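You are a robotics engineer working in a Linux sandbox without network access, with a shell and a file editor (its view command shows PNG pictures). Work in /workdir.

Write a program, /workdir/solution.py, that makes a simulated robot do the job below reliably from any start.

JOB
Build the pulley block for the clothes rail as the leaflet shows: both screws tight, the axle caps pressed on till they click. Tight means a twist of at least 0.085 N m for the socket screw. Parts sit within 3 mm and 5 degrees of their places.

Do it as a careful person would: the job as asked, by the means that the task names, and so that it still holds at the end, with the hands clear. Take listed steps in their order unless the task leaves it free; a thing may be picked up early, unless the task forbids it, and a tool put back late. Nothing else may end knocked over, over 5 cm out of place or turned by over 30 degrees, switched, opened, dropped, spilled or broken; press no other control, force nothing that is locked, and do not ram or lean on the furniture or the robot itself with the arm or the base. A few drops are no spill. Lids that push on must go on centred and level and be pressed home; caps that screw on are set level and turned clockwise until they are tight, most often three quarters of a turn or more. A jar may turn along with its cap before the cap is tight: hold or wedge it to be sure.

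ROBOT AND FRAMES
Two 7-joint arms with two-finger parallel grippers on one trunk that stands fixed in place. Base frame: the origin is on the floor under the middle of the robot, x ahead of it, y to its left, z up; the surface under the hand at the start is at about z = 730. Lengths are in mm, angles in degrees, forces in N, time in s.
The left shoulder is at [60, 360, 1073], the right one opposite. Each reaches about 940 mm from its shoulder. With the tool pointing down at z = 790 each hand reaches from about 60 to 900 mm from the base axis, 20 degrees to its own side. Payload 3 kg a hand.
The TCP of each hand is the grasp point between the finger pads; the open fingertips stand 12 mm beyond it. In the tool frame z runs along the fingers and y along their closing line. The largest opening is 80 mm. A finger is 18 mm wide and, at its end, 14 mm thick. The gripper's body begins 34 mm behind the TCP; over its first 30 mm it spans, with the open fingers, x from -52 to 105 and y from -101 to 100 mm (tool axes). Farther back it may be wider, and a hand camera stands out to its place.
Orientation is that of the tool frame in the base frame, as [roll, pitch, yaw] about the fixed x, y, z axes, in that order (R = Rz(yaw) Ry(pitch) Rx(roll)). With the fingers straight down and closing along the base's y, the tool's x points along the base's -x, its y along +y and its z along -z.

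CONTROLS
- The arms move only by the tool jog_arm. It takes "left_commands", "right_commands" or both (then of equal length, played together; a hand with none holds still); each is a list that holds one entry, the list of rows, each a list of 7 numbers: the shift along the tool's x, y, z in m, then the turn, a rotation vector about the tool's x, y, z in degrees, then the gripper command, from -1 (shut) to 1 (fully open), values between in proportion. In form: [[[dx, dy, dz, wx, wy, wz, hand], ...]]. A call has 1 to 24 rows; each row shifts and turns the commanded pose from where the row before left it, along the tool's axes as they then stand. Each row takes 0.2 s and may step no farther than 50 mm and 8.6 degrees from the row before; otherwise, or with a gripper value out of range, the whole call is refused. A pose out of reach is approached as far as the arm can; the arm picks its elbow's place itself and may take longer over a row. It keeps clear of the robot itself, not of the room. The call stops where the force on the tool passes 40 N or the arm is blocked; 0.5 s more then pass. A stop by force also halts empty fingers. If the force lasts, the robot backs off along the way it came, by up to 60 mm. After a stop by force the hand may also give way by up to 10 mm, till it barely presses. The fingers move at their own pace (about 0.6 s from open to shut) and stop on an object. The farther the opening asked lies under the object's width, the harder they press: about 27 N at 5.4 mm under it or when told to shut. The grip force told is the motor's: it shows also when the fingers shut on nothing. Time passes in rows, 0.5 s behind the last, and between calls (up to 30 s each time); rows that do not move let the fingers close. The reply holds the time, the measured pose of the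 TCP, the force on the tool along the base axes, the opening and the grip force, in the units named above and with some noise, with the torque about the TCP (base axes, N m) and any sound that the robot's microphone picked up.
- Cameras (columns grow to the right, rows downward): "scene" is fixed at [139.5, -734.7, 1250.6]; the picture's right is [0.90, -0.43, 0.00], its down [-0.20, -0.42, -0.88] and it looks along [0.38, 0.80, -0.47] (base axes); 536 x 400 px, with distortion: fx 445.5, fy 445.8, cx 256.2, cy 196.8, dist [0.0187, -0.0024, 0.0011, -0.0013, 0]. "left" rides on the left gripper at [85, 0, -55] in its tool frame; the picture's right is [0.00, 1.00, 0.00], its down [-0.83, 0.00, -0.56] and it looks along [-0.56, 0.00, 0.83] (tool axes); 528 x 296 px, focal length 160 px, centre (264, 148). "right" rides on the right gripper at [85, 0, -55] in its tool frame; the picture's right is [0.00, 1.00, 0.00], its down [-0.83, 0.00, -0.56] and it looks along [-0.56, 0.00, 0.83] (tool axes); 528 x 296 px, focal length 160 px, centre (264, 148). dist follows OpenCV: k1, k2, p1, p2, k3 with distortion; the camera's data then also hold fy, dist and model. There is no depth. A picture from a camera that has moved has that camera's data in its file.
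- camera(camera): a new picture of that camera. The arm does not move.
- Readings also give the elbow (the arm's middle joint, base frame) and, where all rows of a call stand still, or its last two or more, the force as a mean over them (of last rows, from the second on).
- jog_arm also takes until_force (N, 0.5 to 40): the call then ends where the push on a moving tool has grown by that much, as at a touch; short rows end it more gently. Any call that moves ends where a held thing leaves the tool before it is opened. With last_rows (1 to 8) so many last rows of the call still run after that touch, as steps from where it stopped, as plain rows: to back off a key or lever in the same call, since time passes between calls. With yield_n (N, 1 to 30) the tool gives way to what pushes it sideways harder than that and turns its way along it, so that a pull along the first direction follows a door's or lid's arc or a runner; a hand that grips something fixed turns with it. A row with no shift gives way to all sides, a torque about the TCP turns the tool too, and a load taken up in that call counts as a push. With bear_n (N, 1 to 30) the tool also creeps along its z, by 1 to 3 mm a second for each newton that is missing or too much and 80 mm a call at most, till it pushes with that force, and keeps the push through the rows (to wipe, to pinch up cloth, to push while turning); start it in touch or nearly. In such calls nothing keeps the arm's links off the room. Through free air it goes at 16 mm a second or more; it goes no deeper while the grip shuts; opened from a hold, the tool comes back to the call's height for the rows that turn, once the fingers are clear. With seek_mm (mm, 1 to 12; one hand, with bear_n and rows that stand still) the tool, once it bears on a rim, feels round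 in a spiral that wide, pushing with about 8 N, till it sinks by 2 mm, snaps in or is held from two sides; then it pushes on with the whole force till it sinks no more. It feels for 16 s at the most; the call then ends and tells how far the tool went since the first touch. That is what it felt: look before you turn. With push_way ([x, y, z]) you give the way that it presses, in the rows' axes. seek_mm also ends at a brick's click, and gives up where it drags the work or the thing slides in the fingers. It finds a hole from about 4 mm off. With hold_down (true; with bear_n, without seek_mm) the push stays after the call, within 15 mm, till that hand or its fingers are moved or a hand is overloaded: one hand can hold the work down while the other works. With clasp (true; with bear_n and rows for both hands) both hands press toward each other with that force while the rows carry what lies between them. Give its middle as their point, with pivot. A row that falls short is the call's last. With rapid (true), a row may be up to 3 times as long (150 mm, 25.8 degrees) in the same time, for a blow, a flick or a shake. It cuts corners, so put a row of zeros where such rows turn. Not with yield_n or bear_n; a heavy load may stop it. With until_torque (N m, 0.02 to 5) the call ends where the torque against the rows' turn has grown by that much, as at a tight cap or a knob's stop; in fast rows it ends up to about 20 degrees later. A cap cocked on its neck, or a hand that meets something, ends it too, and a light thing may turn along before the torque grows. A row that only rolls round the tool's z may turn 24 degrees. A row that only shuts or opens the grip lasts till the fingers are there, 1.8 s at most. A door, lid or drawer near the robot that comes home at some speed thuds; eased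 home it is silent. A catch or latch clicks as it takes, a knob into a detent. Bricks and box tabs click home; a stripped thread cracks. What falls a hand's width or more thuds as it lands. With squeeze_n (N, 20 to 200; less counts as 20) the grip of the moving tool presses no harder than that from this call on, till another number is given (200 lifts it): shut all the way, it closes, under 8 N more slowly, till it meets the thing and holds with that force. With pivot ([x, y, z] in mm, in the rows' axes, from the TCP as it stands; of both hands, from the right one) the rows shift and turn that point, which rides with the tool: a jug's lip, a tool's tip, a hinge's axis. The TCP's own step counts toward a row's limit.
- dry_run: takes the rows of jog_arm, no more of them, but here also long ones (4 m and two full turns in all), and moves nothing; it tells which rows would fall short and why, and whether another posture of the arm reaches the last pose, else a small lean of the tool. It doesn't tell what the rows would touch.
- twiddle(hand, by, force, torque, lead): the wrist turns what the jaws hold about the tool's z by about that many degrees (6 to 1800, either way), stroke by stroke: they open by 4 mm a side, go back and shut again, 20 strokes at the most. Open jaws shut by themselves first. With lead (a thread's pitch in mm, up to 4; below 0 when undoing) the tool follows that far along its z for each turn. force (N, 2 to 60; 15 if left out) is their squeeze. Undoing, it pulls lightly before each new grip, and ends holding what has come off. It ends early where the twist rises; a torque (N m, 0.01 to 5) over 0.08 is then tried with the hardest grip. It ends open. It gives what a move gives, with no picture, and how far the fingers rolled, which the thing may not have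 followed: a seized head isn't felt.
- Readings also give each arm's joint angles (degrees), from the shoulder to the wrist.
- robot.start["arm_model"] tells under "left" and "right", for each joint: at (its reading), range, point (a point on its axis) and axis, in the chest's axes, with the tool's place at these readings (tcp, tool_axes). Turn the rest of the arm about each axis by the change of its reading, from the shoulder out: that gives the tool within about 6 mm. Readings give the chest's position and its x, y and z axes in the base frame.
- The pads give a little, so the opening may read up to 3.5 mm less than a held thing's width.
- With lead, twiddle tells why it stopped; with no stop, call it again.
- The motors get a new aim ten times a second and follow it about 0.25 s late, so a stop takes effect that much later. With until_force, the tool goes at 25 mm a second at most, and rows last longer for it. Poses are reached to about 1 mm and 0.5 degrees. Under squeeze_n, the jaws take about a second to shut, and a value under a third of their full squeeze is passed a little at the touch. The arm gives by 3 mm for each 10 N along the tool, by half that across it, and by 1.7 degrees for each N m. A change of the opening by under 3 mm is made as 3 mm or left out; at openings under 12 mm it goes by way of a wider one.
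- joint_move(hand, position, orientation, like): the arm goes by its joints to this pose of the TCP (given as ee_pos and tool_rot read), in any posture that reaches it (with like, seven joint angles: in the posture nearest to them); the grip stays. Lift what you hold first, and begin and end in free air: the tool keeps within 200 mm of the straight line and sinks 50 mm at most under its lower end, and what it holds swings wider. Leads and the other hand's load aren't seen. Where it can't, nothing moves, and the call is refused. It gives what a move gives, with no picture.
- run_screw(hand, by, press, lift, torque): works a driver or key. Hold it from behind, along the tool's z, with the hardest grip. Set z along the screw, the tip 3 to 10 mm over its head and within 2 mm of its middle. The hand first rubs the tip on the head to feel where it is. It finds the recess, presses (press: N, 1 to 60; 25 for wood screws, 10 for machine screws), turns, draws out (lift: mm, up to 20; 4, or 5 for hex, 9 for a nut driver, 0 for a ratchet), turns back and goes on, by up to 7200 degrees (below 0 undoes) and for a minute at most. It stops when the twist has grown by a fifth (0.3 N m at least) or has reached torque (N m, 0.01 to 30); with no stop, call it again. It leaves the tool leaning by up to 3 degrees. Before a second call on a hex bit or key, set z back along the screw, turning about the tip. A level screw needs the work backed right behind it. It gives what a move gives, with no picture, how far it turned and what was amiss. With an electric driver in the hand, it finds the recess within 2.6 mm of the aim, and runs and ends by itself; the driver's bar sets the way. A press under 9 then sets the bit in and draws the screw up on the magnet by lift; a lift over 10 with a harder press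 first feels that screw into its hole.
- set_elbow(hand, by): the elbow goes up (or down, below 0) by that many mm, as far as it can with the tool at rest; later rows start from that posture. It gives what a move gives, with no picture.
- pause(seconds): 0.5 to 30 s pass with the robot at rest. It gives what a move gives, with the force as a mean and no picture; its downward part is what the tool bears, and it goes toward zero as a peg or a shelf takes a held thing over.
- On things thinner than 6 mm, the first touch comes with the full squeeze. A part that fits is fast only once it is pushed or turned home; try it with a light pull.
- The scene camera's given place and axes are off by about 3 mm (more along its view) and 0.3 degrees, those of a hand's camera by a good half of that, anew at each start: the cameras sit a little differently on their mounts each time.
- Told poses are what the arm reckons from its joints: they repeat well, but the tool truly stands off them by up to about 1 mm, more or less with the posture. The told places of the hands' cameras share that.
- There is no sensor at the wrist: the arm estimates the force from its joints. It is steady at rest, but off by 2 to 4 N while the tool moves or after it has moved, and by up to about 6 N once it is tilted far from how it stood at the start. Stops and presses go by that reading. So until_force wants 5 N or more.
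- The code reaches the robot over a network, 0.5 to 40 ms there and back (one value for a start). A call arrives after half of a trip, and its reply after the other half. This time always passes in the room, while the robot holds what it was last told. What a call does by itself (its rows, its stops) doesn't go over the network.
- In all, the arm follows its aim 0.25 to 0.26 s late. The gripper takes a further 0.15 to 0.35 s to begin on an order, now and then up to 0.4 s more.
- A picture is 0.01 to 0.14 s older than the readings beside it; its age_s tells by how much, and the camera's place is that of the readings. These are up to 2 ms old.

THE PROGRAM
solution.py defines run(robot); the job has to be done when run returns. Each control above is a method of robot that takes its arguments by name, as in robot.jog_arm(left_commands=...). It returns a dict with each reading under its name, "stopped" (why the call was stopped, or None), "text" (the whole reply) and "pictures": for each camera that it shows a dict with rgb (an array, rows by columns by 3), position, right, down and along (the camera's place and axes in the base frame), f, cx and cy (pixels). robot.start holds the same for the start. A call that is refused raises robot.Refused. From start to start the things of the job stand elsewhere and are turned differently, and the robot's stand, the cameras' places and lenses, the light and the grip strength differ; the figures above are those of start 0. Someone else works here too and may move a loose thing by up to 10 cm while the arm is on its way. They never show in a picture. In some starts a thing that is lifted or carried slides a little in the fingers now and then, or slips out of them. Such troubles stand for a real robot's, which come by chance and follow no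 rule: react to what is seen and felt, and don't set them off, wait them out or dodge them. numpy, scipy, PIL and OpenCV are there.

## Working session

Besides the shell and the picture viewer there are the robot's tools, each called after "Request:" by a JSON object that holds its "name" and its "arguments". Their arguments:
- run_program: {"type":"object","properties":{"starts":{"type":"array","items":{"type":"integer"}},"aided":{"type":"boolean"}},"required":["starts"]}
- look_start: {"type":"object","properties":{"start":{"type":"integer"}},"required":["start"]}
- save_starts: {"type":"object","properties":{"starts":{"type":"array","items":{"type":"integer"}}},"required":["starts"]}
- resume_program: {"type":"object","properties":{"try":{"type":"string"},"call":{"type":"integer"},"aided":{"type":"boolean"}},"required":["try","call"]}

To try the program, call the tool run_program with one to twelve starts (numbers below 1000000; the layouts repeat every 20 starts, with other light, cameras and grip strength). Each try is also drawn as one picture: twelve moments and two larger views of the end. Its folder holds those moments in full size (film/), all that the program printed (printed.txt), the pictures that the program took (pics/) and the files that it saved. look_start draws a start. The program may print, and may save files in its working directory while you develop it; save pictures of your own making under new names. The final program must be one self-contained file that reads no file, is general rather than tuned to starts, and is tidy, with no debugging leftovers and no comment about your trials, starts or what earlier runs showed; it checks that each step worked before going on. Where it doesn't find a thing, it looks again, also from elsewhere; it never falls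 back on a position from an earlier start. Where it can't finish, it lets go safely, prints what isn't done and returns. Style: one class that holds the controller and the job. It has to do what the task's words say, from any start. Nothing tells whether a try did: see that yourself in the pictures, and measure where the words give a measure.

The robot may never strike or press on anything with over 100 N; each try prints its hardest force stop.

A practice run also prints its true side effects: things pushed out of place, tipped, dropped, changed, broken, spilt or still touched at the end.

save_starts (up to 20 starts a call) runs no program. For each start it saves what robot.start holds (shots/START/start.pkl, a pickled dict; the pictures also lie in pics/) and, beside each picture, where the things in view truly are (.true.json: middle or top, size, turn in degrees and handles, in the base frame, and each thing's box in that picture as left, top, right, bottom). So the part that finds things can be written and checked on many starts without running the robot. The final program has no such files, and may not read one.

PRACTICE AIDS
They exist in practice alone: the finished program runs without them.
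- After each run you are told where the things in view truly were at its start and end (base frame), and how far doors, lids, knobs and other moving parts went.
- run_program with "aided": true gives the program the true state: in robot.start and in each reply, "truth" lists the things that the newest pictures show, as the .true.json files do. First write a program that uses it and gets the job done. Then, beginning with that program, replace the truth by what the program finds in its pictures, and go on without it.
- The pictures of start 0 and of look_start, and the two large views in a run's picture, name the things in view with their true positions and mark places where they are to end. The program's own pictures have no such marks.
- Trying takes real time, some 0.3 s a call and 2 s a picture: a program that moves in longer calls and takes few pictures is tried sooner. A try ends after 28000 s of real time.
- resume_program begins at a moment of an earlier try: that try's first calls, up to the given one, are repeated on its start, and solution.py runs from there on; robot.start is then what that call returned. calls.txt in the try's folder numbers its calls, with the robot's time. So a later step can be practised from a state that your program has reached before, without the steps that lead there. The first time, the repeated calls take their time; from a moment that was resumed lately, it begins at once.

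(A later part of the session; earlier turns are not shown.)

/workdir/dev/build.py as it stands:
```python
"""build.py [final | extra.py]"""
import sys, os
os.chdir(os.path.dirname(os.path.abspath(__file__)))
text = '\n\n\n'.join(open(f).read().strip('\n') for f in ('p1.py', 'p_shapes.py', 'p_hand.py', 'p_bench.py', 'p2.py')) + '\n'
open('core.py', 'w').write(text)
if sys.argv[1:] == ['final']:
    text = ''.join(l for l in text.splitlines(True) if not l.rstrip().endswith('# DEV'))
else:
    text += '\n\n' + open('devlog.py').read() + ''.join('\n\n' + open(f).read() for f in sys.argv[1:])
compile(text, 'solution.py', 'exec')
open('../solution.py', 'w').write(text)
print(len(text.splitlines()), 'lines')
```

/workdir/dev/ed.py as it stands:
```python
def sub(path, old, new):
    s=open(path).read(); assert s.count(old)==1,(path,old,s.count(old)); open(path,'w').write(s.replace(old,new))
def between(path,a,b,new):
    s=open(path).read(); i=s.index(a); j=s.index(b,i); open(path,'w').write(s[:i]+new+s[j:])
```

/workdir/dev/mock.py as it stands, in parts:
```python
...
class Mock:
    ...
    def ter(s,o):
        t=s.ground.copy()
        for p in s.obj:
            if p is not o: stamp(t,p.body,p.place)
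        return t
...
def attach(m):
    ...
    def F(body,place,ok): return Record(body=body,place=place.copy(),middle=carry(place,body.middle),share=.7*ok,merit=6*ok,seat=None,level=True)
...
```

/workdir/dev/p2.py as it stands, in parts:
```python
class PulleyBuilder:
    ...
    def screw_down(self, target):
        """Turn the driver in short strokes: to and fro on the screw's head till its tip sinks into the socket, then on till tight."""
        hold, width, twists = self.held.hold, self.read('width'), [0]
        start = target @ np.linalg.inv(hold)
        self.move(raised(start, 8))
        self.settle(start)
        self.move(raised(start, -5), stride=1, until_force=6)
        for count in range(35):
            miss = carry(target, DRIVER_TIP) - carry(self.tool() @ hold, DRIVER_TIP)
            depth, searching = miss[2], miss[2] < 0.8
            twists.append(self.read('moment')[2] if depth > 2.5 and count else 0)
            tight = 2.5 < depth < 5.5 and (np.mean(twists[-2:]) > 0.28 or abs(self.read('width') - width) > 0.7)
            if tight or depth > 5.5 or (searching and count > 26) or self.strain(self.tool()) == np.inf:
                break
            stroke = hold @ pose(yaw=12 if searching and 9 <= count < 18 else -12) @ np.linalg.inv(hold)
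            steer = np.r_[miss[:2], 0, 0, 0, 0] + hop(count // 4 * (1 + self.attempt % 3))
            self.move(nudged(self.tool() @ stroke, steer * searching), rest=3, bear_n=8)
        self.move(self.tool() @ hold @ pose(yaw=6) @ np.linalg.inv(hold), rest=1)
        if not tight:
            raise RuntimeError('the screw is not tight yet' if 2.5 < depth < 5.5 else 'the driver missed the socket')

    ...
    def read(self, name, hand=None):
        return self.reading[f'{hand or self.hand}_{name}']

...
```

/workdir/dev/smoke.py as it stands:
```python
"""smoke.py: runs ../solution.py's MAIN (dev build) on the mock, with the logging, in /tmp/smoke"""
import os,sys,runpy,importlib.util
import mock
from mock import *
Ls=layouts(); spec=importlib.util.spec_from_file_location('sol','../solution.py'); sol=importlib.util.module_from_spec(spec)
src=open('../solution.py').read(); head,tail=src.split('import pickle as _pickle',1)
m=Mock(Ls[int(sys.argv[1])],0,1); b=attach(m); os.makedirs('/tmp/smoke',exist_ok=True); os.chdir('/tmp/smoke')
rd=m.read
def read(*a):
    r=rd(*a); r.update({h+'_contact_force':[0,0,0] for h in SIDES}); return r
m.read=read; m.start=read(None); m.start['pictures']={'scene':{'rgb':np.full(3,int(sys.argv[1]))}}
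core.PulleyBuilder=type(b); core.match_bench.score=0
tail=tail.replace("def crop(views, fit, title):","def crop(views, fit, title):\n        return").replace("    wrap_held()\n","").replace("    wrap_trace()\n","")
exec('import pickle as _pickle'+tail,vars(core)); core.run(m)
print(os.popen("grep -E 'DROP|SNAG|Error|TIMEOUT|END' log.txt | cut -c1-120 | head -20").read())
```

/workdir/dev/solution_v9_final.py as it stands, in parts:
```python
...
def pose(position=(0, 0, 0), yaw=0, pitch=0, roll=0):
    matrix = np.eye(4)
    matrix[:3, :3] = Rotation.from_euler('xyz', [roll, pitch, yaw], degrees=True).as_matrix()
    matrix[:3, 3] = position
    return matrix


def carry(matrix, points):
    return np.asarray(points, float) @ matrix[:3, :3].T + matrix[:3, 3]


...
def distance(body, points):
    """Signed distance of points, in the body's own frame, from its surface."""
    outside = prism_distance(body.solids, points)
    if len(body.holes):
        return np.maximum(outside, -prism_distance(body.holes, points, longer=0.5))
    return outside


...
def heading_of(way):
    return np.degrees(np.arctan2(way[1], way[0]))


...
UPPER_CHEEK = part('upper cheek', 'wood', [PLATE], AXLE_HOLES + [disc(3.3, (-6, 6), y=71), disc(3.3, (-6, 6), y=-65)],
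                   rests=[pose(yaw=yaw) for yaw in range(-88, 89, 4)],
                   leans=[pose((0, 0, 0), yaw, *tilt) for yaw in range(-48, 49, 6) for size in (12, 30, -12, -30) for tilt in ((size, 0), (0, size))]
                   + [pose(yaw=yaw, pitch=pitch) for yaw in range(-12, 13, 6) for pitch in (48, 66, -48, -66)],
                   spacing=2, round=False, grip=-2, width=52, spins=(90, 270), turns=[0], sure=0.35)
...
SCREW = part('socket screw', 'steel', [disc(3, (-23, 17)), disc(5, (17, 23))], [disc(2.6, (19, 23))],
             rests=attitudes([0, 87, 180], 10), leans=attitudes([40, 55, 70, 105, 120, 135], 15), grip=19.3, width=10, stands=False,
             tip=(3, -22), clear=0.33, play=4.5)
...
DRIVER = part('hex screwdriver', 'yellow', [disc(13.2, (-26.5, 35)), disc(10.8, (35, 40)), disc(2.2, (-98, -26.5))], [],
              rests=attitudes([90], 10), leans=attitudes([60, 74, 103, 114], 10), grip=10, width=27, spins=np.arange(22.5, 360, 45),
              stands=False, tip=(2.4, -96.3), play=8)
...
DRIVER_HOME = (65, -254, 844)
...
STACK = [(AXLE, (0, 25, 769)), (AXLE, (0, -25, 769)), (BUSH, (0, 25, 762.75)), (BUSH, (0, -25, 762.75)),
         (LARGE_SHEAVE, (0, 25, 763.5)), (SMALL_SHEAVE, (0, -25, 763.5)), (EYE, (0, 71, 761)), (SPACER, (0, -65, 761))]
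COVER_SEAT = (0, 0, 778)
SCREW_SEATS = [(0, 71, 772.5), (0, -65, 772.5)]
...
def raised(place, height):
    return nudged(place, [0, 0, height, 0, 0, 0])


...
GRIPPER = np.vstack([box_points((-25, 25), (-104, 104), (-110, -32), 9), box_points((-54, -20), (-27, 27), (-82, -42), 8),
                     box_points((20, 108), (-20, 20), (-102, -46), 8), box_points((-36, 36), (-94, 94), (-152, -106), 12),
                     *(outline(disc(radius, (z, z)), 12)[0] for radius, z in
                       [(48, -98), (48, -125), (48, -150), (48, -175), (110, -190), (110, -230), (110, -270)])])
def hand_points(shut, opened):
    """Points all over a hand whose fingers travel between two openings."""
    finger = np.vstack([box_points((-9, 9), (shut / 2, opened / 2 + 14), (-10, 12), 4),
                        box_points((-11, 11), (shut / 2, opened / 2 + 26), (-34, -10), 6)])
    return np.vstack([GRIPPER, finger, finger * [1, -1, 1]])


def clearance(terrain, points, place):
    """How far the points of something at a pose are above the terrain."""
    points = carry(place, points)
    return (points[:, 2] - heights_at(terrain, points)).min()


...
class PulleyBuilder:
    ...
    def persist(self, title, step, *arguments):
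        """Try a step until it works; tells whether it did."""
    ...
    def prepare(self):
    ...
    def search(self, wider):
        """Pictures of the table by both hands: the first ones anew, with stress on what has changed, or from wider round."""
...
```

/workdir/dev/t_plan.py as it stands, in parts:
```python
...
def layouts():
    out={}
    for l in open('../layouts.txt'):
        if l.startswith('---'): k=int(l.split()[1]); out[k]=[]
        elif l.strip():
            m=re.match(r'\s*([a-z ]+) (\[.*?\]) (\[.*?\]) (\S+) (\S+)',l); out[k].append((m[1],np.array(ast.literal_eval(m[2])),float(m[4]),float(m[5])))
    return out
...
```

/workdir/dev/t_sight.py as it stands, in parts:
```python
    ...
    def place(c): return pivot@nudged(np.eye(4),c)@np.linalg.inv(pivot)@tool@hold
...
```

```bash
cd /workdir/dev; cat > /tmp/e.py <<'EOF'
from ed import *
sub('p2.py', """            twists.append(self.read('moment')[2] if depth > 2.5 and count else 0)
            tight = 2.5 < depth < 5.5 and (np.mean(twists[-2:]) > 0.28 or abs(self.read('width') - width) > 0.7)
""", """            twists.append(0 if searching or count == 0 else self.read('moment')[2])
            tight = 0.8 < depth < 5.5 and (np.mean(twists[-2:]) > (0.28 if depth > 2.5 else 0.4) or abs(self.read('width') - width) > 0.7)
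""")
EOF
PYTHONPATH=. python3 /tmp/e.py; python3 build.py; cat mock.py; cat x_drill3.py
```

```text
1526 lines
"""Crude kinematic stand-in to exercise the job logic."""
import core,sys
from t_plan import *
class Mock:
    Refused=ValueError
    def __init__(s,L,slip=0,seed=0):
        w=world(L); s.F=w.frame(); s.ground=w.ground; s.obj=[Record(body=t.body,place=t.place.copy()) for t in w.things]
        s.T={h:tool_pose((480,250*SIDES[h],1000)) for h in SIDES}; s.w={h:80 for h in SIDES}; s.held=s.drag=None; s.t=0; s.tw=0; s.rng=np.random.default_rng(seed); s.slip=slip; s.pics=0
        s.start=s.read(None)
    def read(s,stop,text=''):
        r=dict(stopped=stop,text=text,clock=s.t)
        for h in SIDES: r.update({h+'_ee_pos':s.T[h][:3,3],h+'_tool_rot':Rotation.from_matrix(s.T[h][:3,:3]).as_euler('xyz',degrees=True),h+'_width':s.w[h],h+'_moment':[0,0,s.tw]})
        return r
    def dry_run(s,**k): return dict(text='every row is in reach')
    def ter(s,o):
        t=s.ground.copy()
        for p in s.obj:
            if p is not o: stamp(t,p.body,p.place)
        return t
    def seat(s,o):
        for b,p in STACK+[(UPPER_CHEEK,COVER_SEAT)]+CHEEKS+RACKED+[(SCREW,q) for q in SCREW_SEATS]+[(CAP,q) for q in CAP_SEATS]:
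            q=carry(s.F,p)
            if b is o.body and np.linalg.norm((q-o.place[:3,3])[:2])<2 and (lean_of(o.place)<5 or b.two_ended and lean_of(o.place)>175): return q
    def rest(s,o,rand=False):
        q=None if rand else s.seat(o)
        if q is not None: o.place=pose(q,np.degrees(np.arctan2(o.place[1,0],o.place[0,0]))); return
        if rand: a=o.body.rests[s.rng.integers(len(o.body.rests))]; o.place=nudged(a,[*(o.place[:3,3]+s.rng.normal(0,12,3)),0,0,0])
        else:
            z=o.place[:3,2]; l=min({round(lean_of(a)) for a in o.body.rests},key=lambda l:abs(l-lean_of(o.place)))
            o.place=pose(o.place[:3,3],np.degrees(np.arctan2(z[1],z[0]) if l%180 else np.arctan2(-o.place[0,1],o.place[1,1])),l)
        o.place=raised(o.place,-clearance(s.ter(o),o.body.rims,o.place))
    def jog_arm(s,until_force=None,bear_n=None,seek_mm=None,push_way=None,**k):
        (key,(rows,)),=k.items(); h=key.split('_')[0]; assert 1<=len(rows)<=24; s.t+=.5; text=''
        for r in rows:
            r=np.array(r); s.t+=.2; pure=not r[3:5].any()
            assert np.linalg.norm(r[:3])<=.05 and np.linalg.norm(r[3:6])<=(24.001 if pure else 8.6) and -1<=r[6]<=1,r
            s.T[h]=s.T[h]@nudged(np.eye(4),[*r[:3]*1000,*r[3:6]]); op=(r[6]+1)*40; T=s.T[h]
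            if s.held:
                o=s.held; o.place=T@o.hold; q=s.seat(o)
                if op>s.w[h]: s.held=None; s.w[h]=op; s.rest(o)
                elif until_force and q is not None and o.place[2,3]<q[2]: s.T[h]=raised(T,q[2]-o.place[2,3]); return s.read('force')
                elif not until_force and not bear_n and np.linalg.norm(r[:2])>.005 and s.rng.random()<s.slip:
                    s.held=None; s.w[h]=0; s.rest(o,True); print('   DROP',o.body.name,o.place[:3,3],round(lean_of(o.place))); return s.read('left')
                s.tw=s.tw+.02 if bear_n else 0
            else:
                ys=np.arange(-s.w[h]/2,s.w[h]/2,.25); P=np.array([[x,y,z] for x in (-4,0,4) for z in range(-4,12) for y in ys]); new=op
                if op<s.w[h]:
                  for o in s.obj:
                    ins=distance(o.body,carry(np.linalg.inv(o.place)@T,P))<0
                    if ins.any():
                        new=np.ptp(P[ins,1]); 
                        if not (o.body is SCREW and T[2,3]<798.6 and s.seat(o) is not None and s.seat(o)[2]>770): s.held=o; o.hold=np.linalg.inv(T)@o.place
                if new==0 and until_force==10:
                  for o in s.obj:
                    if s.seat(o) is None and np.linalg.norm((o.place-T)[:2,3])<20:
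                      o.place=nudged(o.place,[*(T[:3,:3]@r[:3]*1000)[:2],0,0,0,0]); o.place=raised(o.place,-clearance(s.ter(o),o.body.rims,o.place))
                s.w[h]=new
                if until_force and new==0 and 797<T[2,3]<802 and s.seat(Record(body=SCREW,place=pose(T[:3,3]))) is not None: return s.read('force')
                if until_force==6 and new==20 and T[2,3]<796: return s.read('force')
                if until_force and until_force>15: return s.read('force','heard: snap')
        return s.read(None)
def attach(m):
    def near(body,p,span):
        c=[o for o in m.obj if o.body is body and np.linalg.norm((carry(o.place,body.middle)-p)[:2])<span]
        return c[0] if c else None
    def F(body,place,ok): return Record(body=body,place=place.copy(),middle=carry(place,body.middle),share=.7*ok,merit=6*ok,seat=None,level=True)
    def confirm(views,body,place,terrain,span=3):
        o=near(body,carry(place,body.middle),4); ok=o is not None and abs(lean_of(o.place)-lean_of(place))<6 and abs(o.place[2,3]-place[2,3])<7
        return F(body,nudged(place,[*(o.place-place)[:3,3],0,0,0]) if ok else place,ok)
    def recognise(views,body,p,terrain,span,axis=None):
        o=near(body,p,span*1.3); return F(body,o.place if o else pose(p),o is not None)
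    def trace(v,e,p,*a):
        o=min((o for o in m.obj if o.body.colour=='steel' and m.seat(o) is None),key=lambda o:np.linalg.norm(o.place[:3,3]-p),default=m.obj[0]); return Record(middle=o.place[:3,3],axis=o.place[:3,2],votes=3)
    core.trace_rod=trace
    core.confirm,core.recognise=confirm,recognise; core.fit_held=core.fit_tip=lambda v,b,t,h,*a:h; core.hide_body=lambda *a:0; core.favour_news=lambda *a:0; core.settle_on_edges=lambda v,b,p,*a:F(b,p,1)
    class B(PulleyBuilder):
        def picture(s): m.pics+=1; return Record(clear=0,tool=s.tool())
        def find_bench(s): s.frames={h:m.F for h in SIDES}; s.furnish()
        def calibrate(s): s.first_views[s.hand]=s.survey(s.SURVEY)
        def candidates(s,views,thing,count,least):
            body=thing.body
            return [F(body,o.place,1) for o in m.obj if o.body is body and all(t.place is None or np.linalg.norm(t.place[:3,3]-o.place[:3,3])>12 for t in s.things if t.body is body and t is not thing)]
    return B(m)
if __name__=='__main__':
    Ls=layouts(); slip=float(sys.argv[1])
    for k in map(int,sys.argv[2:]):
        m=Mock(Ls[k%20],slip,k); t=time.time(); print('==',k); attach(m).build(); print('   robot %.0fs pics %d cpu %.0f'%(m.t,m.pics,time.time()-t),flush=True)
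LIMIT = 2000
PulleyBuilder.ATTEMPTS = 9
DROPS = 3
POOL = ['axle', 'socket screw', 'hex screwdriver']
def MAIN(b):
    rng = np.random.default_rng(int(b.robot.start['pictures']['scene']['rgb'].sum()))
    plan = list(rng.choice(POOL, DROPS, replace=False)); b.log('DRILL', plan); print('drill', *plan)
    jog = b.jog
    def drop(rows, **options):
        name = b.held and b.held.thing.body.name
        if name in plan and not options and len(rows) > 2 and np.abs(np.array(rows)[:, :2]).sum() > 40 and rng.random() < 0.8:
            plan.remove(name); k = int(rng.integers(0, min(len(rows), 21))); held = b.held
            b.log('DROP', name, k, len(rows))
            rows = [list(r) for r in rows[:k + 3]]
            for r in rows[k:]: r[6] = min(80, held.width + 16)
            b.held = None; jog(rows); jog([[0] * 6 + [min(80, held.width + 16)]]); 
            b.opening[b.hand] = min(80, held.width + 16)
            held.thing.near = carry(b.tool() @ held.hold, held.thing.body.middle)
            held.thing.near[2] = heights_at(b.terrain(), held.thing.near) + 8
            raise RuntimeError(f'DRILL the {name} slipped')
        return jog(rows, **options)
    b.jog = drop
    b.build()
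```

```bash
cd /workdir; cat > /tmp/tw.py <<'EOF'
import re,glob,numpy as np
# depth, Mz and width in bear strokes of the logged runs
rows=[]
for f in sorted(glob.glob('/workdir/runs/0[23][0169]_*/log.txt')):
    if '/020_' in f or '/021_' in f: continue
    seq=[]
    for l in open(f):
        if "{'bear_n': 8}" in l:
            m=re.search(r"\[ *([-\d.]+) +([-\d.]+) +([-\d.]+) *\] .*Mz ([-\d.]+) w ([\d.]+)",l)
            seq.append((float(m[3]),float(m[4]),float(m[5])))
        elif seq:
            rows.append((f[14:26],seq)); seq=[]
print(len(rows))
pre=[]
for f,s in rows:
    z=np.array([a[0] for a in s]); w=np.array([a[2] for a in s]); mz=np.array([a[1] for a in s])
    d=z.max()-z
    i=np.where(d<2.5)[0]
    for k in i[1:]: pre.append(((mz[k]+mz[k-1])/2,abs(w[k]-w[0]),d[k]))
pre=np.array(pre); print(len(pre), np.percentile(pre[:,0],[50,90,99,100]), np.percentile(pre[:,1],[50,90,99,100]))
print(pre[(pre[:,0]>.25)|(pre[:,1]>.5)].round(2).tolist())
last=np.array([[np.mean([a[1] for a in s[-2:]]),s[-1][1],len(s)] for f,s in rows]); print(np.percentile(last,[5,25,50,75,95,100],axis=0).round(2))
EOF
python3 /tmp/tw.py
```

```text
109
359 [0.04   0.35   0.5563 0.645 ] [0.  0.  1.9 2.1]
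[[0.26, 0.0, 0.0], [0.4, 0.0, 0.0], [0.42, 0.0, 0.0], [0.26, 0.0, 0.0], [0.46, 0.0, 0.1], [0.48, 0.0, 0.5], [0.41, 0.0, 1.6], [0.3, 0.0, 2.4], [0.32, 0.0, 2.4], [0.38, 0.0, 0.0], [0.26, 0.0, 0.1], [0.34, 0.0, 0.0], [0.28, 0.0, 0.0], [0.41, 0.0, 0.1], [0.26, 0.0, 0.0], [0.3, 0.0, 0.0], [0.39, 0.0, 2.3], [0.42, 0.0, 0.0], [0.4, 0.0, 2.0], [0.26, 0.0, 0.1], [0.38, 0.0, 0.0], [0.32, 0.0, 0.0], [0.38, 0.0, 0.1], [0.28, 0.0, 0.0], [0.46, 0.0, 0.1], [0.46, 0.0, 0.1], [0.35, 0.0, 0.0], [0.36, 0.0, 2.3], [0.38, 0.0, 0.0], [0.36, 0.0, 0.0], [0.3, 0.0, 0.1], [0.35, 0.0, 0.0], [0.27, 0.0, 0.1], [0.5, 0.0, 0.1], [0.28, 0.0, 0.0], [0.34, 0.0, 0.1], [0.5, 0.0, 2.1], [0.29, 0.0, 1.4], [0.29, 0.0, 0.0], [0.36, 0.0, 2.3], [0.44, 0.0, 2.3], [0.38, 0.0, 2.3], [0.28, 0.0, 0.0], [0.46, 0.0, 0.1], [0.36, 0.0, 0.0], [0.33, 0.0, 0.0], [0.46, 0.0, 0.1], [0.34, 0.0, 0.1], [0.55, 0.0, 0.1], [0.57, 0.0, 0.1], [0.64, 0.3, 0.4], [0.54, 0.8, 1.2], [0.46, 0.0, 0.0], [0.32, 0.0, 0.2], [0.04, 1.9, 2.0], [0.17, 1.9, 1.9], [0.36, 1.9, 2.0], [0.5, 1.9, 2.0], [0.6, 1.4, 2.1], [0.56, 0.3, 2.1], [0.4, 0.3, 2.3], [0.16, 1.9, 2.3], [0.2, 2.1, 2.4], [0.35, 0.0, 0.2]]
[[-0.09 -0.08  1.  ]
 [ 0.16  0.12  3.  ]
 [ 0.34  0.4   5.  ]
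 [ 0.4   0.47  8.  ]
 [ 0.5   0.57 10.6 ]
 [ 0.54  0.68 14.  ]]
```

```bash
cd /workdir/dev; cat > t_drv.py <<'EOF'
from mock import *
import io,contextlib,pickle
Ls=layouts(); bad=[]
def scene(k):
    m=Mock(Ls[k%20],0,k); b=attach(m); b.prepare(); used=[]
    for bd,st in STACK+[(UPPER_CHEEK,COVER_SEAT)]+[(SCREW,(*q[:2],767)) for q in SCREW_SEATS]:
        i=next(i for i,o in enumerate(m.obj) if o.body is bd and i not in used); used.append(i); old=m.obj[i].place; m.obj[i].place=m.F@pose(st)
        t=min((t for t in b.things if t.body is bd and t.goal is None),key=lambda t:np.linalg.norm(t.place[:3,3]-old[:3,3])); t.place=m.obj[i].place; t.near=t.place[:3,3]; t.seat=t.goal=st
    body=DRIVER; o=next(o for o in m.obj if o.body is body); t=next(t for t in b.things if t.body is body)
    while True:
        f=m.rng.random(); p=carry(m.F,np.array(t.home)*f+np.array((0,40,800))*(1-f)); a=m.rng.random()*360
        o.place=pose(p+m.rng.normal(0,20,3),a,90)@pose((0,0,90)); o.place=raised(o.place,-clearance(m.ter(o),body.rims,o.place))
        if o.place[2,3]<757: break
    t.place=t.seat=None; t.near=carry(o.place,body.middle); t.goal=DRIVER_HOME
    return m,b,o,t
if __name__=='__main__':
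  for k in (range(int(sys.argv[1]),int(sys.argv[2])) if len(sys.argv)==3 else map(int,sys.argv[2:])):
    m,b,o,t=scene(k); ev=[]; L=np.linalg.inv(m.F)@o.place
    for n in 'set_down','sweep':
        def w(*a,f=getattr(b,n),n=n): ev.append(n[:2]); return f(*a)
        setattr(b,n,w)
    b.ATTEMPTS=4; out=io.StringIO()
    with contextlib.redirect_stdout(out): ok=b.persist('x',b.fit,DRIVER,DRIVER_HOME)
    if not ok or b.attempt: print(k,ok,b.attempt,L[:2,3].round(),round(heading_of(L[:3,2])),*ev,out.getvalue().split('\n')[-2][12:],flush=True)
EOF
(timeout 560 python3 t_drv.py 0 40 > /tmp/a.txt 2>&1 &) ; timeout 560 python3 t_drv.py 40 80 > /tmp/b.txt 2>&1; sleep 5; cat /tmp/a.txt /tmp/b.txt
```

```text
8 True 1 [ 53. -11.] 92 sw sw sw se  the hex screwdriver does not come to stand upright
18 False 3 [  23. -147.] -95 sw sw sw sw sw sw  the hex screwdriver is not to be found
26 False 3 [64. 16.] 84 sw sw sw sw sw sw  the hex screwdriver is not to be found
32 False 3 [-37. -87.] 148 sw sw sw sw sw sw  the hex screwdriver is not to be found
33 False 3 [  32. -242.] -85 sw sw sw sw sw sw  the hex screwdriver is not to be found
49 False 3 [ -47. -147.] -146 sw sw sw sw sw sw  the hex screwdriver is not to be found
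56 False 3 [ -28. -104.] 146 sw sw sw sw sw sw  the hex screwdriver is not to be found
57 False 3 [ -13. -117.] 169 sw sw sw sw sw sw  the hex screwdriver is not to be found
58 False 3 [  43. -140.] -43 sw sw sw sw sw sw  the hex screwdriver is not to be found
62 False 3 [  29. -238.] -91 sw sw sw sw sw sw  the hex screwdriver is not to be found
```

```bash
cd /workdir/dev; cat > /tmp/e.py <<'EOF'
from ed import *
sub('mock.py', "np.linalg.norm((o.place-T)[:2,3])<20:", "distance(o.body,carry(np.linalg.inv(o.place)@T,hand_points(0,0)[len(GRIPPER):])).min()<2:")
EOF
PYTHONPATH=. python3 /tmp/e.py; (timeout 560 python3 t_drv.py x 8 18 26 32 33 > /tmp/a.txt 2>&1 &) ; timeout 560 python3 t_drv.py x 49 56 57 58 62 > /tmp/b.txt 2>&1; sleep 5; cat /tmp/a.txt /tmp/b.txt; (timeout 560 python3 t_drv.py 80 160 > /tmp/a.txt 2>&1 &) ; timeout 500 python3 t_drv.py 160 240 > /tmp/b.txt 2>&1; sleep 5; cat /tmp/a.txt /tmp/b.txt
```

```text
117 False 3 [  -2. -150.] -109 sw sw sw sw  the hand finds no room at the hex screwdriver
130 True 1 [ 94. -47.] 28 sw sw se  the hand finds no room at the hex screwdriver
152 True 1 [  73. -234.] -32 sw sw se  the hand finds no room at the hex screwdriver
184 True 1 [  38. -236.] -87 sw sw sw sw sw  the hex screwdriver does not come to stand upright
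222 False 3 [  56. -253.] -95 sw sw sw sw  the hand finds no room at the hex screwdriver
223 True 1 [ -37. -181.] 148 sw sw  the hand finds no room at the hex screwdriver
```

```bash
cd /workdir/dev; python3 build.py x_drill3.py; timeout 500 python3 smoke.py 3 2>&1 | tail -5
```

```text
1551 lines
  22   44.3 SNAG RuntimeError('DRILL the axle slipped')
 146  268.6 DROP socket screw 10 13
 148  272.4 SNAG RuntimeError('DRILL the socket screw slipped')
 283  572.3 END cpu 11
```

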